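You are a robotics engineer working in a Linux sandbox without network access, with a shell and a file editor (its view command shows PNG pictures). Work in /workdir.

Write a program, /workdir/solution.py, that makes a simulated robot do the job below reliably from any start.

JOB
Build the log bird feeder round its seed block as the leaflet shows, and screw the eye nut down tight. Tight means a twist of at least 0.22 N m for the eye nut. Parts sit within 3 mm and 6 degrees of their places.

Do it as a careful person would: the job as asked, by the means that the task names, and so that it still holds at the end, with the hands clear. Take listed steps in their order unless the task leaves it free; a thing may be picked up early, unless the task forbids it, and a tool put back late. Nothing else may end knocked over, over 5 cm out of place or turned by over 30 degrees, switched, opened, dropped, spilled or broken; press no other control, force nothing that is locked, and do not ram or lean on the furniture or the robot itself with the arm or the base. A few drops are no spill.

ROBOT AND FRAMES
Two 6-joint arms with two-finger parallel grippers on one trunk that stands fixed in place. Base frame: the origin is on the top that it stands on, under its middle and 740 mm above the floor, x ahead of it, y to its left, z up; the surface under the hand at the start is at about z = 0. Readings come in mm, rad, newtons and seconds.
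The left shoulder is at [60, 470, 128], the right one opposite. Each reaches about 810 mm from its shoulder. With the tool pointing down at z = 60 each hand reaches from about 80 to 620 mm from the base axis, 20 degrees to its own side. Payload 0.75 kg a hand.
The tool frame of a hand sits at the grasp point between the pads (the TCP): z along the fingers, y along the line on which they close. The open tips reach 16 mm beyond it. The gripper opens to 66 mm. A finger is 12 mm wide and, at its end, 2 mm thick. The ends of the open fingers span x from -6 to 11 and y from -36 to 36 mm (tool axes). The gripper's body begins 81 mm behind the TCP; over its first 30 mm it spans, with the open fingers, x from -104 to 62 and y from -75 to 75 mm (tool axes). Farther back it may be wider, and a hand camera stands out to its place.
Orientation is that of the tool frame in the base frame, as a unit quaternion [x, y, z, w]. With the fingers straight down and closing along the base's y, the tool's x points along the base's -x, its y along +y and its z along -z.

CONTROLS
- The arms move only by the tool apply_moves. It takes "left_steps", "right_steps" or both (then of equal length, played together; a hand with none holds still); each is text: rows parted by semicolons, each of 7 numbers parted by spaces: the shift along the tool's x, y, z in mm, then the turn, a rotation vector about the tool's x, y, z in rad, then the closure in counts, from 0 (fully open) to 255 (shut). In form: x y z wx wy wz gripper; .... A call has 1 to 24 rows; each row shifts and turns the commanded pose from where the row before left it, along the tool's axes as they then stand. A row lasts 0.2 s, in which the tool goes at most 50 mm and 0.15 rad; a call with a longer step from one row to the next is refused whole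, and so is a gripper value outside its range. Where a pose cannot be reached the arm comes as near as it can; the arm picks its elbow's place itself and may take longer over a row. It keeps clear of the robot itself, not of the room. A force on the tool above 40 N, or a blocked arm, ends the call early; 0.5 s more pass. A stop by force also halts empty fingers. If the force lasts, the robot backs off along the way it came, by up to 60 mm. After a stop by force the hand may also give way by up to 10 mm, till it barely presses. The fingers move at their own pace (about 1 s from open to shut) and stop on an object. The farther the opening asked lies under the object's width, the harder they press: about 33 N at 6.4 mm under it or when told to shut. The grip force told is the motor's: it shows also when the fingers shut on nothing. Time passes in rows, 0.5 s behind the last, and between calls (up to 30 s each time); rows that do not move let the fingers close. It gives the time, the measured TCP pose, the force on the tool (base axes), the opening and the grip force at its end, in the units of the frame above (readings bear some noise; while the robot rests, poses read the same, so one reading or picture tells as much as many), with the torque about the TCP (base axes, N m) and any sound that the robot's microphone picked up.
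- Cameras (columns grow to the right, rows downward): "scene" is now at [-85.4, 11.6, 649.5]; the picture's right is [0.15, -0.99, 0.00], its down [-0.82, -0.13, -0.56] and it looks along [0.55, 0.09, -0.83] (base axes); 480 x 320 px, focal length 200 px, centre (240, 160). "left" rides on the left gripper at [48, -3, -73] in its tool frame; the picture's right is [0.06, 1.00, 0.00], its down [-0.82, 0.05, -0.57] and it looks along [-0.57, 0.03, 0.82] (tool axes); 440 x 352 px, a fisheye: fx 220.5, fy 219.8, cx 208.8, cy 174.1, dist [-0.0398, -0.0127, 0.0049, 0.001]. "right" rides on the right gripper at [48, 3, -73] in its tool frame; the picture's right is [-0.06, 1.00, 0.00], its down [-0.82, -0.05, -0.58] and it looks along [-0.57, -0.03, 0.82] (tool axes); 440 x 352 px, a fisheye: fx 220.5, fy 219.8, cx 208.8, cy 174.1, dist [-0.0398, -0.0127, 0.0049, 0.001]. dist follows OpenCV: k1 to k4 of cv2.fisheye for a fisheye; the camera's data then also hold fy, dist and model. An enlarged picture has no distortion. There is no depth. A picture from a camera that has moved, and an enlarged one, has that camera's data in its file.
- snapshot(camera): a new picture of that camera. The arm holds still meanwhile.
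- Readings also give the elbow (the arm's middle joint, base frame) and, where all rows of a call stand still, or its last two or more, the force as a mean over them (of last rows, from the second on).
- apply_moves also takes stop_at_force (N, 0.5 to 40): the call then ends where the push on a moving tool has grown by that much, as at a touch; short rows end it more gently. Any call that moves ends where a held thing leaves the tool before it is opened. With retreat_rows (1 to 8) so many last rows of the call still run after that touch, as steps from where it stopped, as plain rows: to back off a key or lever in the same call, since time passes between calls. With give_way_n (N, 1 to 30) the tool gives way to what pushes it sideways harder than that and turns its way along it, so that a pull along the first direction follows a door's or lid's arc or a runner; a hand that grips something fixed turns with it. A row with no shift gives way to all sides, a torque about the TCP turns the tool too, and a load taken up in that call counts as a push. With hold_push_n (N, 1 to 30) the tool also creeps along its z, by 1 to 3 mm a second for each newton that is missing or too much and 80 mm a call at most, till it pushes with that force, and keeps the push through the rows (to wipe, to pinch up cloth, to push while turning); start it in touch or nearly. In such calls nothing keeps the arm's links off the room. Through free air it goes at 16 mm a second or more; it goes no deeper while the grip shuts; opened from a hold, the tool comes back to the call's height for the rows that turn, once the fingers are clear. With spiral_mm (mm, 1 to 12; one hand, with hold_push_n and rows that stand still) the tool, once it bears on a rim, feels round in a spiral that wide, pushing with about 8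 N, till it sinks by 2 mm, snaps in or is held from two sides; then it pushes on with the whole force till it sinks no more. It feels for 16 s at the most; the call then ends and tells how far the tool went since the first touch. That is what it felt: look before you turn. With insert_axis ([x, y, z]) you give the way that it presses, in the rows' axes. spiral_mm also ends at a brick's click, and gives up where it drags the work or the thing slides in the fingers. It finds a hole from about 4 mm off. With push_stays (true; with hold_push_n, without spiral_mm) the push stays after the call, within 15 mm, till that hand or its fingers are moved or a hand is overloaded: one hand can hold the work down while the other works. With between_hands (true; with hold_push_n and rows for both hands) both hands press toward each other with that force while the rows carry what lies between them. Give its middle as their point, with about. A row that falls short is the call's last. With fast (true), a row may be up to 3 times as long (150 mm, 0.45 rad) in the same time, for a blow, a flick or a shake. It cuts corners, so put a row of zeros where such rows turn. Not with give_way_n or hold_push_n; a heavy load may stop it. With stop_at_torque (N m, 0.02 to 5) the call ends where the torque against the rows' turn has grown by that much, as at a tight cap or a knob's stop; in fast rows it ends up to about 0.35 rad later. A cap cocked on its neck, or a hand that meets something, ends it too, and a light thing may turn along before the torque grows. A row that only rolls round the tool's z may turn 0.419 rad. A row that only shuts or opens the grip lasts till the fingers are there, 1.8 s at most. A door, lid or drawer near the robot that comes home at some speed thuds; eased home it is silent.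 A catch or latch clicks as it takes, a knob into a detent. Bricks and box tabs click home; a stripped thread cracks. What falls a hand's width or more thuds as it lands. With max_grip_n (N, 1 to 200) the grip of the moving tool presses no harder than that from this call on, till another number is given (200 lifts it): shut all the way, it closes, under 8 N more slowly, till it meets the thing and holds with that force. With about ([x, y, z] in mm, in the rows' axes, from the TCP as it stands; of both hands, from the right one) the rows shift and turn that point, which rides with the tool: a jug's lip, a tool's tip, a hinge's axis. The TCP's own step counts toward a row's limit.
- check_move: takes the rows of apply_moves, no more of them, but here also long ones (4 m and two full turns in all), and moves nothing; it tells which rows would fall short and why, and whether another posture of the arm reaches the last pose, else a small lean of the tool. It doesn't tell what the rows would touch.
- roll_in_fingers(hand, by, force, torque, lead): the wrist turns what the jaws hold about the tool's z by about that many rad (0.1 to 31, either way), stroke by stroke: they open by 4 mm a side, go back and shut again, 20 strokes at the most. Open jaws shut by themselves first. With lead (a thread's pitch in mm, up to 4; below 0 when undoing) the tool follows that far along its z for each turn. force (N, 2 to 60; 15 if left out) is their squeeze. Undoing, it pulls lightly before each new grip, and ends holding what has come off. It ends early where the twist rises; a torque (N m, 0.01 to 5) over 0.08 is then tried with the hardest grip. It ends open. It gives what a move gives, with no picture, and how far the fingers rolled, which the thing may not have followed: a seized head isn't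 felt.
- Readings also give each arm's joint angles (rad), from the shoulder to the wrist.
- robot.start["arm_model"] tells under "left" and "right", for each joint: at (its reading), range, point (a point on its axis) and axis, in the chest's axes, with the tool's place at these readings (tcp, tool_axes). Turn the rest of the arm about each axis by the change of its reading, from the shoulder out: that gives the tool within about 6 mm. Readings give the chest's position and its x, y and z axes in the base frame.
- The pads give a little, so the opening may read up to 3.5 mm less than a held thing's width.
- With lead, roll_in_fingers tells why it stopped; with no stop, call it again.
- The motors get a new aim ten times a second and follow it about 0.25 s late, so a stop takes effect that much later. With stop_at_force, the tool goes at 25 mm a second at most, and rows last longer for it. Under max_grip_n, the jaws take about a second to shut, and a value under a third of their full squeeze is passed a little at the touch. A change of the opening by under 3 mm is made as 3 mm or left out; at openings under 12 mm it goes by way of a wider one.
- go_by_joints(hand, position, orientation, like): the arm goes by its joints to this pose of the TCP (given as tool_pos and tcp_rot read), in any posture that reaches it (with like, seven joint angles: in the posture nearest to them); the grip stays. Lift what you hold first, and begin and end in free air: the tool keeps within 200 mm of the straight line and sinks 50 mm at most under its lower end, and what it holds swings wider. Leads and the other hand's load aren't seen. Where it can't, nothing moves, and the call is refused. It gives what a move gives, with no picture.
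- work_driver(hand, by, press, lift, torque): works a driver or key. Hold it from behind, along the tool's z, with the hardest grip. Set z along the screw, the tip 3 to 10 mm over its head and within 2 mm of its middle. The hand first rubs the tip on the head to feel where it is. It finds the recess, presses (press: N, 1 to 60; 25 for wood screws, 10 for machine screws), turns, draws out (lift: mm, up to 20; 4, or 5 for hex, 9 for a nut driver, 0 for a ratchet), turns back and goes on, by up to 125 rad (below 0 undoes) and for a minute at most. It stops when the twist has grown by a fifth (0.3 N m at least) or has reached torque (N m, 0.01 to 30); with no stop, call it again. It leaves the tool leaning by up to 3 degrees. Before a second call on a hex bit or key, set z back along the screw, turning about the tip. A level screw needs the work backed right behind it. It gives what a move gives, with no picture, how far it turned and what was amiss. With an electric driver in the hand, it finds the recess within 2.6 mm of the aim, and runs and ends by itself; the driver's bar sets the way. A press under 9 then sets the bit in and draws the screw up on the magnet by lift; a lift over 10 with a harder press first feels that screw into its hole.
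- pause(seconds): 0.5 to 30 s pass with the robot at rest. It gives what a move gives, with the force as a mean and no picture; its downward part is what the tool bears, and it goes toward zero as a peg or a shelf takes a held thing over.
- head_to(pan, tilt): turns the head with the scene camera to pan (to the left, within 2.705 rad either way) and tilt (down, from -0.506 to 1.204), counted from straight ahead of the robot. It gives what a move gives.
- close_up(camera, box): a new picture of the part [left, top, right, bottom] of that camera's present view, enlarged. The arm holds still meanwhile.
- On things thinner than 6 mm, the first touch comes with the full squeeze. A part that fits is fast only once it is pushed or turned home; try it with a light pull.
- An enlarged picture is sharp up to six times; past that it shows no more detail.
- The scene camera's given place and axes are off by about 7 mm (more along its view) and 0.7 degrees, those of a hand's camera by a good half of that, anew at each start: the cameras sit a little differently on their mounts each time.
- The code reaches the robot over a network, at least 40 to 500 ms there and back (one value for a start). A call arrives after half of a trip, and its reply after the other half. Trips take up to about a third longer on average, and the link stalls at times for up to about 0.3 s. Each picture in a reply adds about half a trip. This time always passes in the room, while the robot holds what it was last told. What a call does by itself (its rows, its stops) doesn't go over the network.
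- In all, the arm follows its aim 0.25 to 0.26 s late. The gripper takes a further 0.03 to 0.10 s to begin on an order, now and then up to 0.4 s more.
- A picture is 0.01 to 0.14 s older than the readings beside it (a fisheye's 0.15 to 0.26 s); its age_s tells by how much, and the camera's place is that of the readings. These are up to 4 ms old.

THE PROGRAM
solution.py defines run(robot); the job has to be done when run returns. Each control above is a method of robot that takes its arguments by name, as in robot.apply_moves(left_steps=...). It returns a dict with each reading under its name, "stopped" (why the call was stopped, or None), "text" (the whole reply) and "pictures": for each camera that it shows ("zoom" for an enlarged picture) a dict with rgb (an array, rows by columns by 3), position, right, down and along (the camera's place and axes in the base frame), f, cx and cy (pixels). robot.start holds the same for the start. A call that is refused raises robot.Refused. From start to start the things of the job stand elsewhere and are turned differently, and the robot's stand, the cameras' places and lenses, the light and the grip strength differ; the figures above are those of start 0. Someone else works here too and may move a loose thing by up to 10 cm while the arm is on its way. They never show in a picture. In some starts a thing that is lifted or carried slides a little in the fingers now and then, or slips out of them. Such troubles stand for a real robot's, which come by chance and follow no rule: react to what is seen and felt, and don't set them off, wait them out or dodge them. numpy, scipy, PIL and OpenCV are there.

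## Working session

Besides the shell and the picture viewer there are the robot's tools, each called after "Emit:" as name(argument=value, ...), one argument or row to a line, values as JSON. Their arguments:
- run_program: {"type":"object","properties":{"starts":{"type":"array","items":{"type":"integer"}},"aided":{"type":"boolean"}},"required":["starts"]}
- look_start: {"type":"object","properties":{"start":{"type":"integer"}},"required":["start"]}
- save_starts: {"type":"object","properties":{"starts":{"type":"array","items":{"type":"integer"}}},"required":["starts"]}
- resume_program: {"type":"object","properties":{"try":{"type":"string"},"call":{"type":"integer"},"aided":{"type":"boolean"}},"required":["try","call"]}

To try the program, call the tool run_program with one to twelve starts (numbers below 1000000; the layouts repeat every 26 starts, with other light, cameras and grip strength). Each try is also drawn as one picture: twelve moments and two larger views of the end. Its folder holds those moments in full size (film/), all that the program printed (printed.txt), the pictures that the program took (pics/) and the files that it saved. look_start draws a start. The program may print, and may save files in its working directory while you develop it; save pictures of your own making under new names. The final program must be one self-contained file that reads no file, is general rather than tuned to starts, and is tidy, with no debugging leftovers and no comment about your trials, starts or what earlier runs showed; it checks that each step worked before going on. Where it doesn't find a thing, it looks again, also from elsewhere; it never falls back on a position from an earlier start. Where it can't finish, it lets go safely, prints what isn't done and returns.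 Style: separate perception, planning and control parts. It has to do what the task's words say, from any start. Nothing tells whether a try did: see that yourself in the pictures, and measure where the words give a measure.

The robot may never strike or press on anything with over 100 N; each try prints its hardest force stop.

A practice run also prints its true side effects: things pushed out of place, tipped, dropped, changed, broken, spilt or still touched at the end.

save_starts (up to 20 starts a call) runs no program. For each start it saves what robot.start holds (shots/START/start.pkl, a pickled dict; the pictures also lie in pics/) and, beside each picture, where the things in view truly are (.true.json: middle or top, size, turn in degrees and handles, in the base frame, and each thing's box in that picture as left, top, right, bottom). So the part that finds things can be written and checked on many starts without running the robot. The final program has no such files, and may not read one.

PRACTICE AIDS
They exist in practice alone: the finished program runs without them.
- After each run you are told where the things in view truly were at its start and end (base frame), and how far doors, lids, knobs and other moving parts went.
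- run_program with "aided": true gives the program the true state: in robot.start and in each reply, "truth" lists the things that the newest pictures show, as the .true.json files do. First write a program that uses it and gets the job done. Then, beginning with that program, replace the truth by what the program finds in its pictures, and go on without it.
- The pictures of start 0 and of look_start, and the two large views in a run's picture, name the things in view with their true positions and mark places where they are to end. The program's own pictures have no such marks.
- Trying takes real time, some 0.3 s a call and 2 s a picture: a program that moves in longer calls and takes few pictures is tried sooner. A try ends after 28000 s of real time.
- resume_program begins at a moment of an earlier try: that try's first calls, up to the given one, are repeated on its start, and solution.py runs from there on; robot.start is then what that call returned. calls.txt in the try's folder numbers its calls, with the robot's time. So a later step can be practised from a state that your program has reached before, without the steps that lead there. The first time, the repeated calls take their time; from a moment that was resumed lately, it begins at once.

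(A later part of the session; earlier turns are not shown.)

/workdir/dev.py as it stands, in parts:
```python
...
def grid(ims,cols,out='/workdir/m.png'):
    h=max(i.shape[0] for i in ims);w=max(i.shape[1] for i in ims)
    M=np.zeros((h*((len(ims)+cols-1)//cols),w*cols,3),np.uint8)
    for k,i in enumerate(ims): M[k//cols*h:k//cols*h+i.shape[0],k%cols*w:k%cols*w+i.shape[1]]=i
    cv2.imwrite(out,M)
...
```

```bash
cd /workdir && cat src/c_vision.py
```

```text
# ======================================================================================
# Perception: pictures, and fitting shapes to them
# ======================================================================================

# Each material's colour as log(red / green), log(blue / green), log(green): mean and spread.
COLOURS = {
    WOOD: ((0.28, -0.42, 5.05), (0.11, 0.14, 0.35)), BOARD: ((0.35, -0.35, 4.55), (0.08, 0.09, 0.35)),
    RED: ((0.70, -0.12, 4.10), (0.16, 0.09, 0.50)), COPPER: ((0.58, -0.35, 4.30), (0.12, 0.12, 0.45)),
    SEED: ((0.15, -0.45, 4.80), (0.08, 0.16, 0.45)), ROOFING: ((-0.30, -0.24, 4.55), (0.07, 0.06, 0.45)),
    STEEL: ((0.02, -0.03, 4.90), (0.09, 0.09, 0.45)), TRAY: ((-0.11, 0.05, 4.90), (0.06, 0.06, 0.50)),
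    MAT: ((-0.18, -0.14, 4.80), (0.06, 0.06, 0.40)), PAPER: ((0.02, -0.03, 5.30), (0.06, 0.06, 0.25)),
    BLACK: ((0.02, -0.02, 3.70), (0.08, 0.08, 0.45))}
LOOK_ALIKES = {(WOOD, BOARD): 0.6, (WOOD, SEED): 0.7, (BOARD, COPPER): 0.3, (RED, COPPER): 0.3, (ROOFING, MAT): 0.3,
               (STEEL, PAPER): 0.8, (STEEL, TRAY): 0.3, (STEEL, BLACK): 0.5, (BOARD, SEED): 0.3}


def colour_tables():
    """For each of 64 ** 3 colours: the chance of each material, and how well each would explain it."""
    red, green, blue = np.log(np.mgrid[:64, :64, :64].reshape(3, -1) * 4 + 8.0).astype(np.float32)
    feature = np.column_stack([red - green, blue - green, green])
    chance = np.full((len(feature), ANY + 1), 0.3, np.float32)
    for material, (mean, spread) in COLOURS.items():
        chance[:, material] = (1 + np.sum(((feature - mean) / spread) ** 2, axis=1) / 6) ** -4.5 / np.prod(spread)
    chance /= chance.sum(axis=1, keepdims=True)
    alike = np.eye(ANY + 1, dtype=np.float32)
    for (a, b), value in LOOK_ALIKES.items():
        alike[a, b] = alike[b, a] = value
    alike[ANY, :] = 0.3
    alike[:, ANY] = 0.7
    return chance, chance @ alike


CHANCE, LIKENESS = colour_tables()


def information(shift_sigma, turn_sigma):
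    """The weight of a belief about a pose that is good to so many mm and degrees."""
    sigma = np.concatenate([np.broadcast_to(shift_sigma, 3), np.broadcast_to(turn_sigma, 3) * DEG])
    return np.diag(1 / sigma ** 2)


class Body:
    """A rigid thing whose pose is kept relative to a parent body, or to the robot's base."""

    def __init__(self, local, shape=None, parent=None):
        self.local, self.shape, self.parent = local, shape, parent
        self.stamp = None

    @property
    def pose(self):
        return self.local if self.parent is None else self.parent.pose @ self.local

    @pose.setter
    def pose(self, value):
        self.local = value if self.parent is None else inverse(self.parent.pose) @ value

    @property
    def position(self):
        return self.pose[:3, 3]

    def attach(self, parent):
        where = self.pose
        self.parent = parent
        self.pose = where

    def rides_on(self, other):
        return self is other or (self.parent is not None and self.parent.rides_on(other))


class Part(Body):
    def __init__(self, kind, where):
        super().__init__(where, kind.shape)
        self.kind = kind


def given_pose(picture):
    axes = axes_from(picture['along'], picture['right'])
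    return pose(picture['position'], axes)


class View(Body):
    """A picture with its lens. As a body it has x to the right, y down and z ahead."""

    def __init__(self, picture, local, parent=None):
        super().__init__(local, parent=parent)
        self.rgb = picture['rgb'].astype(np.float32)
        self.size = np.array(self.rgb.shape[1::-1])
        self.focal = np.array([picture['f'], picture.get('fy', picture['f'])])
        self.centre = np.array([picture['cx'], picture['cy']]) - 0.5
        self.distortion = picture.get('dist')
        self.smooth = cv2.GaussianBlur(self.rgb, (0, 0), 0.7)
        self.colour = (self.smooth.astype(np.int32) // 4) @ (4096, 64, 1)

    def _radius(self, angle):
        return angle * np.polyval([*self.distortion[::-1], 1], angle ** 2)

    def project(self, points):
        """Pixels of points given in the base frame."""
        local = carry(inverse(self.pose), points)
        if self.distortion is None:
            return self.centre + self.focal * local[..., :2] / np.maximum(local[..., 2:], 1e-3)
        off = np.maximum(np.linalg.norm(local[..., :2], axis=-1, keepdims=True), 1e-9)
        angle = np.minimum(np.arctan2(off, local[..., 2:]), 1.5)
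        return self.centre + self.focal * local[..., :2] / off * self._radius(angle)

    def rays(self, pixels):
        """Unit directions, in the base frame, in which these pixels look."""
        flat = (np.asarray(pixels, float) - self.centre) / self.focal
        depth = np.ones_like(flat[..., :1])
        if self.distortion is not None:
            radius = np.maximum(np.linalg.norm(flat, axis=-1, keepdims=True), 1e-9)
            table = np.linspace(0, 1.5, 300)
            angle = np.interp(radius, self._radius(table), table)
            flat, depth = flat / radius * np.sin(angle), np.cos(angle)
        return unit(np.concatenate([flat, depth], axis=-1) @ self.pose[:3, :3].T)

    def on_level(self, pixels, height):
        """Where the rays of these pixels meet a level plane."""
        rays = self.rays(pixels)
        return self.position + rays * (height - self.position[2]) / np.minimum(rays[..., 2:], -1e-3)

    def shows(self, pixels, border=3):
        inside = np.all((pixels >= border) & (pixels <= self.size - 1 - border), axis=-1)
        if self.distortion is not None:
            inside &= np.linalg.norm((pixels - self.centre) / self.focal, axis=-1) < 0.97
        return inside

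    def sample(self, image, pixels):
        """Values of an image of this view's size at a 2-D array of pixels."""
        return cv2.remap(image, pixels.astype(np.float32), None, cv2.INTER_LINEAR, borderMode=cv2.BORDER_REPLICATE)

    def likeness(self, pixels, materials):
        """How much the pixels look like these materials, from 0 to 1."""
        at = np.clip(pixels + 0.5, 0, self.size - 1).astype(int)
        return LIKENESS[self.colour[at[..., 1], at[..., 0]], materials]


def first_hit(bodies, eye, rays):
    """The multiple of each ray at which it first meets one of the bodies, and the material."""
    nearest, material = np.full(len(rays), np.inf), np.full(len(rays), ANY)
    for body in bodies:
        into = inverse(body.pose)
        reach, stuff = body.shape.entry(carry(into, eye), rays @ into[:3, :3].T)
        closer = reach < nearest
        nearest[closer], material[closer] = reach[closer], stuff[closer]
    return nearest, material


class Trace:
    """The edges of some bodies that a view should show, and what it shows across them."""

    STEP = 0.5
    SIDE = 2.0

    def __init__(self, view, bodies, blockers, thin=1):
        self.view, self.bodies = view, bodies
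        eye = view.position
        owner, local, points, tangents, lengths, rims, materials, outward = ([] for _ in range(8))
        for k, body in enumerate(bodies):
            where, shape = body.pose, body.shape
            index, rim = shape.outline(carry(inverse(where), eye))
            owner.append(np.full(len(index), k))
            local.append(shape.points[index])
            points.append(carry(where, shape.points[index]))
            tangents.append(shape.tangents[index] @ where[:3, :3].T)
            outward.append((shape.normals[0][index] + shape.normals[1][index]) @ where[:3, :3].T)
            lengths.append(shape.lengths[index])
            materials.append(shape.materials[index])
            rims.append(rim)
        owner, local, points, tangents, lengths, rims, materials, outward = (
            np.concatenate(a) for a in (owner, local, points, tangents, lengths, rims, materials, outward))
        pixels = view.project(points)
        along = (view.project(points + 0.1 * tangents) - pixels) * 10
        across = unit(along[:, ::-1] * (1, -1))
        across *= np.where(np.sum(across * (view.project(points + 0.1 * outward) - pixels), axis=1) < 0, -1, 1)[:, None]
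        span = np.linalg.norm(along, axis=1) * lengths
        keep = np.flatnonzero(view.shows(pixels) & (span > 0.2))[::thin]
        rays = points[keep] + 0.15 * outward[keep] - eye
        keep = keep[first_hit(blockers, eye, rays)[0] > 1 - 0.8 / np.linalg.norm(rays, axis=1)]
        self.owner, self.local, self.rim, self.materials = owner[keep], local[keep], rims[keep], materials[keep]
        self.pixels, self.across, self.span = pixels[keep], across[keep], np.minimum(span[keep], 8.0) * thin
        sides = view.rays(self.pixels + self.SIDE * np.array([-1, 1])[:, None, None] * self.across).reshape(-1, 3)
        self.inside, self.outside = first_hit(blockers, eye, sides)[1].reshape(2, -1)
        self.inside = np.where(self.rim, self.materials, self.inside)

    def colour_fit(self, pixels, side):
        """How well the colours on both sides suit edges at these pixels (... x samples x 2)."""
        inner = self.view.likeness(pixels - side * self.across, self.inside)
        beyond = pixels + side * self.across
        outer = self.view.likeness(beyond, self.outside)
        other = 1 - self.view.likeness(beyond, self.inside)
        return inner * np.where(self.inside == self.outside, outer, np.maximum(outer, 0.8 * other) * (0.6 + 0.4 * other))

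    def score(self, moves, side=2.0):
        """How well the colours suit the outline after each of these motions of the bodies."""
        use = (self.inside != self.outside) * self.span
        moved = np.einsum('mij,nj->mni', moves[:, :3, :3], self.points()) + moves[:, None, :3, 3]
        pixels = self.view.project(moved)
        return np.where(self.view.shows(pixels), self.colour_fit(pixels, side), 0.3) @ use / max(use.sum(), 1)

    def scan(self, reach):
        """Read the picture across each sample, so many pixels to both sides."""
        self.offsets = np.arange(-reach - 1, reach + 1.01, self.STEP)
        line = self.pixels + self.offsets[:, None, None] * self.across
        self.suits = 0.1 + 0.9 * np.minimum(self.colour_fit(line, self.SIDE).T / 0.4, 1)
        self.strength = self._edge_strength(line.transpose(1, 0, 2))
        return self

    def _edge_strength(self, line):
        """How sharply the colour changes at each offset across each edge sample."""
        along = (self.across[:, ::-1] * (1, -1) * np.maximum(self.span, 2.5)[:, None])[:, None]
        colour = np.mean([self.view.sample(self.view.smooth, line + t * along) for t in (-0.4, -0.13, 0.13, 0.4)], axis=0)
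        change = np.gradient(colour, self.STEP, axis=1)
        grey = change.mean(axis=2, keepdims=True)
        level = np.sqrt(colour.mean(axis=(1, 2)) + 10)[:, None]
        return np.sqrt(grey[..., 0] ** 2 + 2 * np.sum((change - grey) ** 2, axis=2)) / level

    def points(self):
        points = np.empty_like(self.local)
        for k, body in enumerate(self.bodies):
            points[self.owner == k] = carry(body.pose, self.local[self.owner == k])
        return points

    def match(self, points, slack):
        """For each sample, how far off the best nearby edge of the picture is, and its weight."""
        now = np.sum((self.view.project(points) - self.pixels) * self.across, axis=1)
        left, mid, right = self.strength[:, :-2], self.strength[:, 1:-1], self.strength[:, 2:]
        peak = (mid > left) & (mid >= right)
        place = self.offsets[1:-1] + self.STEP * np.where(peak, (right - left) / (2 * (2 * mid - left - right) + 1e-9), 0)
        error = place - now[:, None]
        merit = (peak * self.suits[:, 1:-1] * mid ** 2 / (mid ** 2 + 0.3 ** 2) * np.minimum(mid, 3) ** 0.3
                 * np.exp(-0.5 * (error / slack) ** 2))
        best = np.arange(len(points)), merit.argmax(axis=1)
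        return error[best], np.minimum(merit[best], 1)

    def gradients(self, points):
        """How far each sample moves across its edge, in pixels per mm along the base axes."""
        pixels = self.view.project(points)
        return np.column_stack([np.sum((self.view.project(points + 0.01 * axis) - pixels) * self.across, axis=1)
                                for axis in np.eye(3)]) * 100


class Fit:
    """Moves the free bodies (things, hands, cameras) until the shapes lie on the pictures' edges.

    free maps each such body to the information of the belief that it is where it now is.
    """

    EDGE_NOISE = 2.0

    def __init__(self, views, bodies, free, blockers=()):
        self.views, self.bodies, self.free = views, list(bodies), free
        self.blockers = [*self.bodies, *(b for b in blockers if b not in self.bodies)]
        self.belief = {body: body.local for body in free}
        self.traces, self.covariance = [], None

    def run(self, slacks=(4.0, 2.0, 1.0)):
        for slack in slacks:
            self.traces = [Trace(view, self.bodies, self.blockers) for view in self.views]
            self.traces = [trace.scan(2.5 * slack) for trace in self.traces if len(trace.local)]
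            for tighter in (1.0, 1.0, 0.8, 0.6):
                self._step(slack * tighter)
        return self

    def _step(self, slack):
        size = 6 * len(self.free)
        normal, gradient = np.zeros((size, size)), np.zeros(size)
        for k, (body, weight) in enumerate(self.free.items()):
            part = slice(6 * k, 6 * k + 6)
            believed = self.belief[body] if body.parent is None else body.parent.pose @ self.belief[body]
            normal[part, part] += weight
            gradient[part] += weight @ offset(believed, body.pose)
        for trace in self.traces:
            points = trace.points()
            error, merit = trace.match(points, slack)
            slope = trace.gradients(points)
            jacobian = np.zeros((len(points), size))
            for k, body in enumerate(self.free):
                sign = np.array([b.rides_on(body) for b in trace.bodies], float)[trace.owner] - trace.view.rides_on(body)
                jacobian[:, 6 * k:6 * k + 6] = sign[:, None] * np.hstack([slope, np.cross(points - body.position, slope)])
            weight = merit * trace.span / 4 / (self.EDGE_NOISE * max(1, slack / 2)) ** 2
            normal += jacobian.T @ (jacobian * weight[:, None])
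            gradient += jacobian.T @ (weight * error)
        self.covariance = np.linalg.inv(normal)
        steps = (self.covariance @ gradient).reshape(-1, 6)
        for body, step in zip(self.free, steps):
            body.pose = nudge(body.pose, step)

    def support(self, body):
        """The share of a body's outline that lies on edges, and its visible length in pixels."""
        good = total = 0.0
        for trace in self.traces:
            mine = (trace.owner == trace.bodies.index(body)) & trace.rim
            merit = trace.match(trace.points(), 1.2)[1]
            good += np.sum((merit * trace.span)[mine])
            total += np.sum(trace.span[mine])
        return good / max(total, 1), total

    def spread(self, body):
        """The standard deviations of a free body's twist."""
        k = 6 * list(self.free).index(body)
        return np.sqrt(np.diag(self.covariance)[k:k + 6])


def swing_into_place(views, mover, pivot, bodies, blockers, degrees):
    """Turn the mover, which carries the cameras, about a pivot until the colours suit the bodies best."""
    look = views[0].pose[:3, :3]
    for step, side in ((degrees / 5, 3.0), (degrees / 15, 2.0)):
        turns = np.array(list(itertools.product(range(-5, 6), range(-5, 6), (-3, 0, 3)))) * step * DEG @ look.T
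        moves = np.array([shift(*pivot) @ pose(axes=rotation(t)) @ shift(*-pivot) for t in turns])
        traces = [Trace(view, bodies, blockers, thin=3) for view in views]
        score = sum(trace.score(moves, side) * trace.span.sum() for trace in traces)
        mover.pose = inverse(moves[np.argmax(score)]) @ mover.pose
```

```bash
cd /workdir && cat src/f_kinematics.py src/g_planning.py
```

```text
# ======================================================================================
# Planning: the arm
# ======================================================================================

def about(axis, angles):
    """Rotation matrices about base axis 0, 1 or 2, for an array of angles."""
    a, b = (axis + 1) % 3, (axis + 2) % 3
    out = np.zeros((*np.shape(angles), 3, 3))
    out[..., axis, axis] = 1
    out[..., a, a] = out[..., b, b] = np.cos(angles)
    out[..., b, a] = np.sin(angles)
    out[..., a, b] = -np.sin(angles)
    return out


class Linkage:
    """One arm's links. Its joints: waist, shoulder, elbow, forearm roll, wrist pitch, wrist roll."""

    REAL = [0, 1, 3, 4, 5, 6]
    UPPER = np.array([60.0, 0.0, 300.0])
    FOREARM = 300.0
    HAND = 199.7

    def __init__(self, model, chest):
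        self.shoulder = np.add(model['point'][1], chest)
        self.mirror = np.sign(model['axis'][0][2])
        self.signs = np.array([self.mirror, 1, 1, self.mirror, 1, self.mirror])
        self.low, self.high = np.array(model['range'])[self.REAL].T

    def frames(self, joints):
        """Elbow, wrist, tool pose and joint axes, for an array of postures."""
        q = np.asarray(joints, float) * self.signs
        waist = about(2, q[..., 0])
        upper = waist @ about(1, q[..., 1])
        fore = upper @ about(1, q[..., 2]) @ about(2, q[..., 3])
        hand = fore @ about(1, q[..., 4]) @ about(2, q[..., 5])
        elbow = self.shoulder + upper @ self.UPPER
        wrist = elbow + fore[..., 2] * self.FOREARM
        tool = np.zeros((*q.shape[:-1], 4, 4))
        tool[..., :3, :3], tool[..., :3, 3], tool[..., 3, 3] = hand, wrist + hand[..., 2] * self.HAND, 1
        axes = np.stack([waist[..., 2], waist[..., 1], waist[..., 1], fore[..., 2], fore[..., 1], hand[..., 2]], axis=-2)
        return elbow, wrist, tool, axes * self.signs[:, None]

    def tool(self, joints):
        return self.frames(joints)[2]

    def jacobian(self, joints):
        """The tool's twist for a unit turn of each joint, as columns."""
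        elbow, wrist, tool, axes = self.frames(joints)
        pivots = np.array([self.shoulder, self.shoulder, elbow, wrist, wrist, wrist])
        return np.vstack([np.cross(axes, tool[:3, 3] - pivots).T, axes.T])

    def postures(self, tools, flipped=False):
        """Joint angles for an array of tool poses, and how far the wrist is from the shoulder."""
        wrist = tools[..., :3, 3] - tools[..., :3, 2] * self.HAND - self.shoulder
        stretch = np.linalg.norm(wrist, axis=-1)
        upper, lean = np.linalg.norm(self.UPPER), np.arctan2(self.UPPER[0], self.UPPER[2])
        bend = np.arccos(np.clip((stretch ** 2 - upper ** 2 - self.FOREARM ** 2) / (2 * upper * self.FOREARM), -1, 1))
        waist = np.arctan2(wrist[..., 1], wrist[..., 0])
        shoulder = (np.arctan2(np.hypot(wrist[..., 0], wrist[..., 1]), wrist[..., 2]) - lean
                    - np.arctan2(self.FOREARM * np.sin(bend), upper + self.FOREARM * np.cos(bend)))
        elbow = bend + lean
        rest = np.swapaxes(about(2, waist) @ about(1, shoulder + elbow), -1, -2) @ tools[..., :3, :3]
        side = -1 if flipped else 1
        joints = [waist, shoulder, elbow, np.arctan2(side * rest[..., 1, 2], side * rest[..., 0, 2]),
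                  side * np.arccos(np.clip(rest[..., 2, 2], -1, 1)), np.arctan2(side * rest[..., 2, 1], -side * rest[..., 2, 0])]
        return np.stack(joints, axis=-1) * self.signs, stretch


# ======================================================================================
# Planning: free space, grasps and paths
# ======================================================================================

class Space:
    """The distance to the nearest obstacle, on a grid over the table."""

    CELL, FAR = 4.0, 56.0
    LOW, SIZE = np.array([40.0, -820.0, -8.0]), np.array([196, 411, 113])

    def __init__(self, bodies):
        heights = self.LOW[2] + self.CELL * np.arange(self.SIZE[2])
        self.grid = np.empty(self.SIZE, np.float32)
        self.grid[:] = np.minimum(heights, self.FAR)
        for body in bodies:
            if body.stamp is None or max(apart(body.pose, body.stamp[0])) > 0.3:
                body.stamp = body.pose, [self._patch(solid, body.pose) for solid in body.shape.solids]
            for cells, distances in body.stamp[1]:
                np.minimum(self.grid[cells], distances, out=self.grid[cells])

    def _patch(self, solid, where):
        corners = (carry(where, solid.corners) - self.LOW) / self.CELL
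        first = np.clip(corners.min(axis=0) - self.FAR / self.CELL, 0, self.SIZE).astype(int)
        last = np.clip(corners.max(axis=0) + self.FAR / self.CELL + 2, 0, self.SIZE).astype(int)
        cells = tuple(slice(a, b) for a, b in zip(first, last))
        x, y, z = (np.float32(low + self.CELL * index) for low, index in zip(self.LOW, np.ogrid[cells]))
        distances = np.full(last - first, -np.inf, np.float32)
        for a, b, c, d in np.float32(solid.planes @ inverse(where)):
            np.maximum(distances, (a * x + b * y) + (c * z + d), out=distances)
        return cells, distances

    def distance(self, points):
        index = ((points - self.LOW) / self.CELL).reshape(-1, 3)
        index[:, 2] = np.maximum(index[:, 2], 0)
        return map_coordinates(self.grid, index.T, order=1, cval=self.FAR).reshape(points.shape[:-1])


class Outline:
    """The gripper as dots, each with the margin that it has to keep."""

    def __init__(self):
        pieces = [(TIPS[side], 5.0, side) for side in TIPS] + [(ROOTS[side], 12.0, side) for side in ROOTS]
        rows = [(*dot, side, 0.3 * (spacing - 5))
                for shape, spacing, side in [*pieces, (PALM, 18.0, 0)] for dot in shape.dots(spacing)]
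        rows = np.array(rows)
        self.closed, self.side = rows[:, :3], rows[:, 3]
        self.margins = rows[:, 4] + 0.04 * np.maximum(-self.closed[:, 2], 0)

    def dots(self, openings):
        return self.closed + np.multiply.outer(np.multiply.outer(openings, self.side / 2), Y)


GRIPPER = Outline()


def clearance(link, postures, openings, space, load=None):
    """How far the arm, and the dots of what it holds, keep from obstacles in each posture."""
    elbow, wrist, tools, _ = link.frames(postures)
    forearm = wrist[:, None] + np.linspace(0, 1, 9)[:, None] * (elbow - wrist)[:, None]
    gaps = [space.distance(carry(tools, GRIPPER.dots(openings))) - GRIPPER.margins,
            2 * (space.distance(forearm) - 45)]
    if load is not None:
        gaps.append(space.distance(carry(tools, load)))
    return np.hstack(gaps).min(axis=1)


def strain(link, tools):
    """The postures for these tool poses, and a cost for nearness to their limits (inf: beyond)."""
    postures, stretch = link.postures(tools)
    low, high = link.low + 0.06, link.high - 0.06
    low[4], high[4] = 0.2, 1.85
    room = np.minimum(postures - low, high - postures).min(axis=-1)
    cost = np.maximum(stretch - 565, 0) ** 2 / 500 + np.maximum(0.25 - room, 0) ** 2 * 40
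    return postures, np.where((stretch < 600) & (room > 0), cost, np.inf)


def stance_costs(link, stations, openings, space):
    """The cost of having the tool at all of several stations (stations x choices x 4 x 4)."""
    postures, cost = strain(link, stations)
    cost = cost.max(axis=0)
    cost[np.abs(np.diff(postures, axis=0)).max(axis=(0, 2), initial=0) > 1.2] = np.inf
    openings = np.broadcast_to(openings, cost.shape)
    gap = np.full(len(cost), np.inf)
    for at_station in postures:
        live = np.flatnonzero(np.isfinite(cost) & (gap > 1))
        for chunk in np.array_split(live, len(live) // 500 + 1):
            gap[chunk] = np.minimum(gap[chunk], clearance(link, at_station[chunk], openings[chunk], space))
    return np.where(gap > 1, cost + np.maximum(7 - np.minimum(gap, 7), 0) ** 2 / 8, np.inf)


def path_is_free(link, corners, opening, space, load):
    """Whether straight moves of the joints through these postures keep a safe distance."""
    postures = np.vstack([np.linspace(a, b, int(np.abs(b - a).max() / 0.025) + 2) for a, b in zip(corners, corners[1:])])
    gaps = clearance(link, postures, opening, space, load)
    places = link.tool(postures)[:, :3, 3]
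    needed = np.min([gaps[k] - 1 + 0.15 * np.linalg.norm(places - places[k], axis=1) for k in (0, -1)], axis=0)
    return np.all(gaps >= np.minimum(needed, 14))


def find_path(link, start, goal, opening, space, load=None):
    """A short list of postures that leads freely from start to goal, or None."""
    def free(*corners):
        return path_is_free(link, corners, opening, space, load)

    def raised(posture, height):
        return link.postures(shift(z=height) @ link.tool(posture))[0] if height else posture

    if free(start, goal):
        return [start, goal]
    random = np.random.default_rng(0)
    ways = [[start, raised(start, a), raised(goal, b), goal] for a in (0, 30, 70, 130) for b in (0, 30, 70, 130)]
    for spread in np.repeat([0.12, 0.25, 0.4], 40):
        shares = np.sort(random.uniform(0, 1, (2, 1)), axis=0)
        between = start + shares * (goal - start) + spread * (random.normal(size=6) * 0.7 + random.normal(size=(2, 6)) * 0.5 - np.eye(6)[1])
        ways.append([start, *between, goal])
    ways = [np.array(way) for way in ways]
    ways = [way for way in ways if np.isfinite(strain(link, link.tool(way[1:-1]))[1]).all()
            and np.all((way[:, 4] > 0.1) & (np.abs(way[:, 3]) < 3) & (np.abs(way[:, 5]) < 3.05))]
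    weights = np.array([3, 3, 2, 0.7, 1, 0.3])
    for way in sorted(ways, key=lambda way: np.linalg.norm(np.diff(way, axis=0) * weights, axis=1).sum()):
        if free(*way):
            return list(way)
    return None


BACK_OFF = 40.0


def lift_for(kind, seat):
    """How high over its seat a part begins its way down: parts with a hole start above the rod."""
    if kind in (LOG, GABLE):
        return 25.0
    hole = {SEED_BLOCK: -DIM['seed_half'], ROOF: -DIM['ridge_h']}.get(kind, 0.0)
    return DIM['rod_top'] - seat[2, 3] - hole + 15


def best_turns(link, where, turns, tools, openings, rise, space):
    """For each grasp, the least cost of holding a part there, and the part's pose that gives it."""
    places = where @ turns
    at = (places[:, None] @ tools).reshape(-1, 4, 4)
    heights = np.linspace(0, rise, int(rise / 45) + 2)
    stations = np.array([at @ shift(z=-BACK_OFF), *(shift(z=height) @ at for height in heights)])
    cost = stance_costs(link, stations, np.tile(openings, len(turns)), space).reshape(len(turns), -1)
    return cost.min(axis=0), places[cost.argmin(axis=0)]


def taking_costs(link, part, space):
    kind = part.kind
    return best_turns(link, part.pose, kind.alike, kind.tools, np.minimum(kind.widths + 12, FULL_OPENING), 25.0, space)


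def seating_costs(link, kind, seat, tools, widths, space):
    return best_turns(link, seat, kind.seated, tools, widths + 7, lift_for(kind, seat), space)
```

```bash
cd /workdir && cat dev.py layouts.py t11.py exp/simple.py exp/e3.py build.py; cat t5.py
```

```text
"""development loader: exec the src modules into one namespace"""
import glob,os,json,pickle,sys,time
_src=''.join(open(f).read() for f in sorted(glob.glob('/workdir/src/*.py')))
open('/tmp/all_src.py','w').write(_src)
exec(compile(_src,'/tmp/all_src.py','exec'))
np.set_printoptions(precision=2,suppress=True,linewidth=220)
def load_pic(path):
    d=json.load(open(path.replace('.png','.json')))
    d={k:(np.array(v) if isinstance(v,list) else v) for k,v in d.items()}
    d['rgb']=cv2.imread(path)[:,:,::-1].copy()
    return d
def grid(ims,cols,out='/workdir/m.png'):
    h=max(i.shape[0] for i in ims);w=max(i.shape[1] for i in ims)
    M=np.zeros((h*((len(ims)+cols-1)//cols),w*cols,3),np.uint8)
    for k,i in enumerate(ims): M[k//cols*h:k//cols*h+i.shape[0],k%cols*w:k%cols*w+i.shape[1]]=i
    cv2.imwrite(out,M)
def overlay(view,bodies,blockers=(),S=2,crop=None):
    im=cv2.resize(view.rgb[:,:,::-1].clip(0,255).astype(np.uint8),None,fx=S,fy=S,interpolation=cv2.INTER_CUBIC)
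    tr=Trace(view,list(bodies),[*bodies,*[b for b in blockers if b not in bodies]])
    if len(tr.local):
        tr.scan(3)
        e,m=tr.match(tr.points(),1.2)
        for p,a,s,mm in zip(tr.pixels,tr.across,tr.span,m):
            t=a[::-1]*(1,-1)*s*0.25
            c=(255,255,0) if mm>0.4 else (255,0,255)
            cv2.line(im,tuple((((p-t+.5)*S-.5)*16).astype(int)),tuple((((p+t+.5)*S-.5)*16).astype(int)),c,1,cv2.LINE_AA,4)
    if crop is not None: im=im[int(crop[1]*S):int(crop[3]*S),int(crop[0]*S):int(crop[2]*S)]
    return im
def P6(p): return np.r_[p[:3,3],Rotation.from_matrix(p[:3,:3]).as_euler('ZYX',degrees=True)]
"""approximate true worlds of the 26 layouts, for offline planner tests"""
from dev import *
def truth(s):
    T={}
    for c in ['scene','left','right']:
        for t in json.load(open(f'/workdir/shots/{s}/pics/000_{c}.true.json'))['things']: T[(t['name'],tuple(t['centre']))]=t
    return list(T.values())
KINDS={'feeder floor':FLOOR,'notched log':LOG,'gable':GABLE,'seed block':SEED_BLOCK,'feeder roof':ROOF,'copper collar':COLLAR,'eye nut':NUT}
def from_truth(t):
    k=KINDS[t['name']];s=k.shape
    R=turn(Z,t['yaw']+(90 if k is ROOF else 0))@turn(X,0 if k is ROOF else t['tilt'])
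    return Part(k,shift(*t['centre'])@R@shift(*(-(s.low+s.high)/2)))
def layout(s):
    B=[from_truth(t) for t in truth(s) if t['name'] in KINDS]
    logs=[b for b in B if b.kind is LOG and b.position[2]>20]
    c=(np.min([b.position for b in logs],0)+np.max([b.position for b in logs],0))/2;yaw=wrapped(heading(logs[0].pose[:3,0])-90,180)
    B.append(Part(RACK,shift(c[0],c[1])@turn(Z,yaw)))
    g=min([b for b in B if b.kind is GABLE],key=lambda b:b.position[1])
    B.append(Part(PARTS_TRAY,shift(*g.position[:2])@turn(Z,wrapped(heading(g.pose[:3,0]),180))@shift(45,132)))
    B.append(Part(LEAFLET,shift(285,0)))
    return B
_st=pickle.load(open('/workdir/shots/1/start.pkl','rb'))
LINK={h:Linkage(_st['arm_model'][h],_st['chest position']) for h in ('left','right')}
from layouts import *
print(len(GRIPPER.closed),[(k.name,len(k.tools),len(k.dots)) for k in (LOG,GABLE,SEED_BLOCK,ROOF,COLLAR,NUT)])
for s in map(int,sys.argv[1:]):
    t0=time.time();B=layout(s);floor=[b for b in B if b.kind is FLOOR][0];loose=[b for b in B];out=[]
    for kind,seats in assembly():
        for seat in sorted([floor.pose@x for x in seats],key=lambda p:-p[0,3]-p[1,3]*(1 if kind is LOG else -1)):
            c=[b for b in loose if b.kind is kind]
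            if not c: out.append('?');continue
            c.sort(key=lambda b:b.position[2]*100+b.position[0]-b.position[1]/5)
            part=c[0];sp=Space([b for b in B if b is not part]);res={}
            for h,l in LINK.items():
                a,_=taking_costs(l,part,sp);b,_=seating_costs(l,kind,seat,kind.tools,kind.widths,sp)
                res[h]=(a.min(),b.min(),(a+b+kind.costs).min())
            h=min(res,key=lambda h:res[h][2])
            out.append(f"{kind.name[0]}:{h[0].upper()}{res[h][2]:.0f}" if np.isfinite(res[h][2]) else f"{kind.name[0]}:**({res['left'][0]:.0f},{res['left'][1]:.0f}|{res['right'][0]:.0f},{res['right'][1]:.0f})")
            part.pose=seat;loose.remove(part)
    print(s,floor.position[:2],' '.join(out),'%.0fs'%(time.time()-t0),flush=True)
import pickle
np.set_printoptions(precision=2,suppress=True,linewidth=200)
class SArm:
    def __init__(s,robot,h):
        s.r=robot;s.h=h;s.link=Linkage(robot.start['arm_model'][h],robot.start['chest position']);s.upd(robot.start);s.cmd=s.T.copy();s.g=0
    def upd(s,d):
        s.d=d;s.T=pose(d[s.h+'_tool_pos'],Rotation.from_quat(d[s.h+'_tcp_rot']).as_matrix());s.q=np.array(d[s.h+'_joint angles'])[Linkage.REAL]
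    def rows(s,poses,**k):
        rows=[]
        for p in poses:
            e=inverse(s.cmd)@p;rows.append(' '.join('%.4f'%v for v in [*e[:3,3],*rotvec(e)])+' %d'%s.g);s.cmd=p
        for i in range(0,len(rows),24): d=s.r.apply_moves(**{s.h+'_steps':';'.join(rows[i:i+24])},**k)
        s.upd(d)
        if d['stopped']: print('STOPPED',d['stopped'])
        return d
    def go(s,T):
        q0=s.link.postures(s.cmd)[0];q1,st=s.link.postures(T)
        if st>604: print('too far',st);return
        n=1
        while True:
            P=s.link.tool(np.linspace(q0,q1,n+1));g=np.array([apart(a,b) for a,b in zip(P,P[1:])])
            if g[:,0].max()<40 and g[:,1].max()<8: break
            n+=1
        return s.rows(P[1:])
def tool_at(p,tilt,az,roll=0):
    return shift(*p)@turn(Z,az)@turn(Y,180-tilt)@turn(Z,roll)
def run(robot):
    L=SArm(robot,'left');R=SArm(robot,'right')
    for A,s in ((L,1),(R,-1)):
        q=A.q.copy();q[1]-=0.22;A.go(A.link.tool(q))
        T=tool_at([300,s*480,290],0,0)
        d=robot.go_by_joints(hand=A.h,position=T[:3,3].tolist(),orientation=Rotation.from_matrix(T[:3,:3]).as_quat().tolist());A.upd(d)
        print(A.h,d['stopped'],1000*(A.link.postures(T)[0]-A.q),d['t'])
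    robot.head_to(pan=0,tilt=0.9)
    p=robot.snapshot(camera='scene')['pictures']['scene'];v=View(p,given_pose(p))
    px=v.project(np.array([[760,600,0],[760,-560,0],[200,600,0],[200,-560,0],[620,0,210]]));print(px)
    x0,y0=int(px[:,0].min()),int(px[:,1].min())
    x0=240-180;
    Z=[robot.close_up(camera='scene',box=[x0+120*i,y0+80*j,x0+120*i+120,y0+80*j+80])['pictures']['zoom'] for j in range(2) for i in range(3)]
    pickle.dump((p,Z),open('data.pkl','wb'))
"""build.py [test_file]: concatenate src (and a test file that overrides run) into solution.py"""
import glob,sys
src=''.join(open(f).read() for f in sorted(glob.glob('/workdir/src/*.py')))
for f in sys.argv[1:]: src+='\n\n'+open(f).read()
open('/workdir/solution.py','w').write(src.rstrip()+'\n')
compile(src,'solution.py','exec')
from dimfit import *
def scene1():
    B=[at('floor',447,13,0,99),at('seed',591,172,48.5,0),at('gable',458,150,26,1),at('gable',458,194,26,1),at('roof',457,368,82,94),at('collar',590,262,11,0),at('nut',588,342,11,91),at('rack',510,-260,0,0),at('tray',506,293,0,1)]
    B[4].local=B[4].local@turn(X,-3)
    return B+[at('log',x,y,26,90) for x in (422,466,510,554,598) for y in (-184,-336)]
def handeye(s,h):
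    L=[l for l in pickle.load(open(f'runs/011_start{s}/data.pkl','rb')) if l['h']==h and l['g']<230]
    m=np.mean([inverse(l['T'])@given_pose(l['fish']) for l in L],0);cam=Body(pose(m[:3,3],axes_from(m[:3,2],m[:3,0])))
    g=[(View(l['zoom'],np.eye(4),cam),*fingers(None,l['open'])) for l in L];bel={cam:cam.local}
    for sl in (16,12,8,5,3,2,1,1): r,_=dimstep(g,{cam:information(3,.4)},[],sl,bel)
    print(s,h,r,offset(cam.local,bel[cam])*[1,1,1,57,57,57]);return cam.local
if __name__=='__main__':
  B=scene1();table=at('table',0,0,0,0);groups=[];recs=[];heads=[]
  for s in (1,27):
    sc,log,start=pickle.load(open(f'runs/010_start{s}/data.pkl','rb'))
    head=Body(given_pose(sc[0]));V=[View(p,np.eye(4),head) for p in sc];heads.append(head)
    swing_into_place(V,head,head.position,B,B+[table],2)
    Fit(V,B,{head:information(7,.7)},[table]).run((4,2,1))
    print('head',offset(head.pose,given_pose(sc[0]))*[1,1,1,57,57,57])
    groups+=[(v,B,[table]) for v in V]
    he={h:handeye(s,h) for h in ('left','right')}
    err={h:np.zeros(6) for h in he};t=time.time()
    for l in log:
        hand=Body(nudge(l['T'],err[l['h']]));v=View(l['pic'],he[l['h']],hand);tips,rest=fingers(hand,66);bl=tips+rest+[table]
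        if not l['tag'].startswith('step'): swing_into_place([v],hand,hand.position-150*hand.pose[:3,2],B,B+bl,6)
        f=Fit([v],B,{hand:information(10,3)},bl).run((6,3,1.5,1) if l['tag'][0]!='s' else (3,1))
        err[l['h']]=offset(hand.pose,l['T']);sup=np.array([f.support(b) for b in B]);sup=sup[:,0]@sup[:,1]/sup[:,1].sum()
        if l['tag'][0]!='s':
            print(l['h'],l['T'][:3,3],err[l['h']]*[1,1,1,57,57,57],round(sup,2));groups.append((v,B,bl))
        recs.append(dict(l,pic=None,true=hand.pose,s=s,sup=sup))
    print(time.time()-t)
  pickle.dump(recs,open('recs.pkl','wb'))
  pickle.dump((groups,B,heads,table),open('groups.pkl','wb'))
  grid([overlay(*groups[k],S=1.3) for k in (0,1,5,17,22,27)],3)
```

```bash
cd /workdir && python3 -c "
import json
d=json.load(open('shots/0/pics/000_scene.true.json'))
print(json.dumps(d)[:5000])
"; ls runs; ls runs/012_start28 runs/012_start28/pics; cat runs/012_start28/calls.txt
```

```text
{"time_s": 0.0, "things": [{"name": "feeder floor", "centre": [445.0, 30.0, 103.0], "size": [170.0, 170.0, 206.0], "yaw": 94.0, "tilt": 0, "foot_top_z": [0.0, 206.0], "box": [233, 121, 276, 160]}, {"name": "notched log", "centre": [598.0, -336.0, 26.0], "size": [135.0, 22.0, 22.0], "yaw": 90.0, "tilt": 0, "foot_top_z": [15.0, 37.0], "box": [326, 118, 359, 126]}, {"name": "notched log", "centre": [598.0, -184.0, 26.0], "size": [135.0, 22.0, 22.0], "yaw": 90.0, "tilt": 0, "foot_top_z": [15.0, 37.0], "box": [292, 114, 324, 122]}, {"name": "notched log", "centre": [554.0, -336.0, 26.0], "size": [135.0, 22.0, 22.0], "yaw": 90.0, "tilt": 0, "foot_top_z": [15.0, 37.0], "box": [327, 125, 362, 133]}, {"name": "notched log", "centre": [554.0, -184.0, 26.0], "size": [135.0, 22.0, 22.0], "yaw": 90.0, "tilt": 0, "foot_top_z": [15.0, 37.0], "box":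 [292, 121, 325, 129]}, {"name": "notched log", "centre": [510.0, -336.0, 26.0], "size": [135.0, 22.0, 22.0], "yaw": 90.0, "tilt": 0, "foot_top_z": [15.0, 37.0], "box": [328, 132, 364, 141]}, {"name": "notched log", "centre": [510.0, -184.0, 26.0], "size": [135.0, 22.0, 22.0], "yaw": 90.0, "tilt": 0, "foot_top_z": [15.0, 37.0], "box": [292, 128, 326, 137]}, {"name": "notched log", "centre": [466.0, -336.0, 26.0], "size": [135.0, 22.0, 22.0], "yaw": 90.0, "tilt": 0, "foot_top_z": [15.0, 37.0], "box": [329, 140, 366, 150]}, {"name": "notched log", "centre": [466.0, -184.0, 26.0], "size": [135.0, 22.0, 22.0], "yaw": 90.0, "tilt": 0, "foot_top_z": [15.0, 37.0], "box": [291, 136, 327, 145]}, {"name": "notched log", "centre": [422.0, -336.0, 26.0], "size": [135.0, 22.0, 22.0], "yaw": 90.0, "tilt": 0, "foot_top_z": [15.0, 37.0], "box": [330, 149, 368, 159]}, {"name": "notched log", "centre": [422.0, -184.0, 26.0], "size": [135.0, 22.0, 22.0], "yaw": 90.0, "tilt": 0, "foot_top_z": [15.0, 37.0], "box": [291, 144, 327, 154]}, {"name": "seed block", "centre": [584.0, 187.0, 49.0], "size": [54.0, 54.0, 75.0], "yaw": 93.0, "tilt": 0, "foot_top_z": [11.0, 86.0]}, {"name": "gable", "centre": [452.0, 161.0, 46.0], "size": [135.0, 22.0, 61.0], "yaw": -177.0, "tilt": 0, "foot_top_z": [15.0, 77.0], "box": [220, 121, 229, 147]}, {"name": "gable", "centre": [450.0, 205.0, 46.0], "size": [135.0, 22.0, 61.0], "yaw": -177.0, "tilt": 0, "foot_top_z": [15.0, 77.0], "box": [209, 119, 220, 147]}, {"name": "feeder roof", "centre": [395.0, 363.0, 42.0], "size": [176.0, 160.0, 74.0], "yaw": 25.0, "tilt": 4, "foot_top_z": [0.0, 85.0], "box": [150, 121, 197, 162]}, {"name": "copper collar", "centre": [573.0, 250.0, 16.0], "size": [28.0, 28.0, 9.0], "yaw": 1.0, "tilt": 0, "foot_top_z": [11.0, 20.0]}]}
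002_start1
004_start1
005_start0
006_start0
007_start0
008_start1
009_start1
010_start1
010_start27
011_start1
011_start20
011_start27
011_start53
012_start28
012_start31
012_start33
012_start35
012_start37
012_start40
012_start43
012_start47
012_start50
012_start51
runs/012_start28:
calls.txt
data.pkl
film
film.png
pics
printed.txt
solution.py

runs/012_start28/pics:
000_left.json
000_left.png
000_right.json
000_right.png
000_scene.json
000_scene.png
007_scene.json
007_scene.png
008_zoom.json
008_zoom.png
009_zoom.json
009_zoom.png
010_zoom.json
010_zoom.png
011_zoom.json
011_zoom.png
012_zoom.json
012_zoom.png
013_zoom.json
013_zoom.png
1 1.3 s apply_moves
2 3.4 s go_by_joints
3 4.8 s apply_moves
4 6.7 s go_by_joints
5 8.1 s head_to
6 8.4 s snapshot
7 8.9 s close_up
8 9.3 s close_up
9 9.8 s close_up
10 10.3 s close_up
11 10.8 s close_up
12 11.2 s close_up
```

View /workdir/runs/012_start28/film.png

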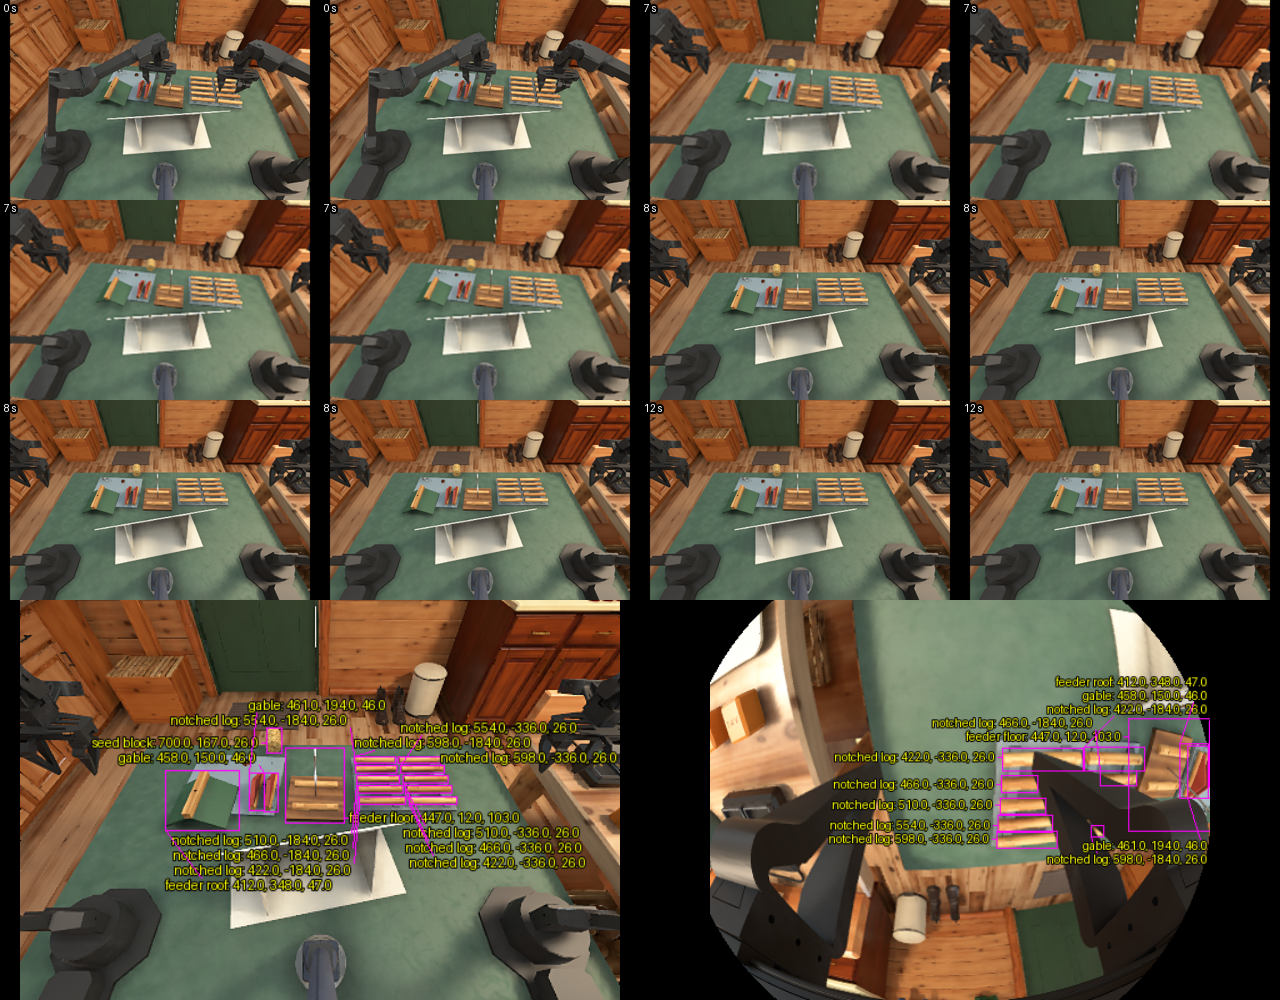

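```bash
cd /workdir && cat > t14.py <<'E'
from dev import *
def pano(s):
    p,Zs=pickle.load(open(f'runs/012_start{s}/data.pkl','rb'))
    rgb=np.vstack([np.hstack([Zs[3*j+i]['rgb'] for i in range(3)]) for j in range(2)])
    return dict(Zs[0],rgb=rgb)
if __name__=='__main__':
    grid([pano(s)['rgb'][:,:,::-1] for s in (28,33)],1)
E
python3 t14.py
```

```text
(no output)
```

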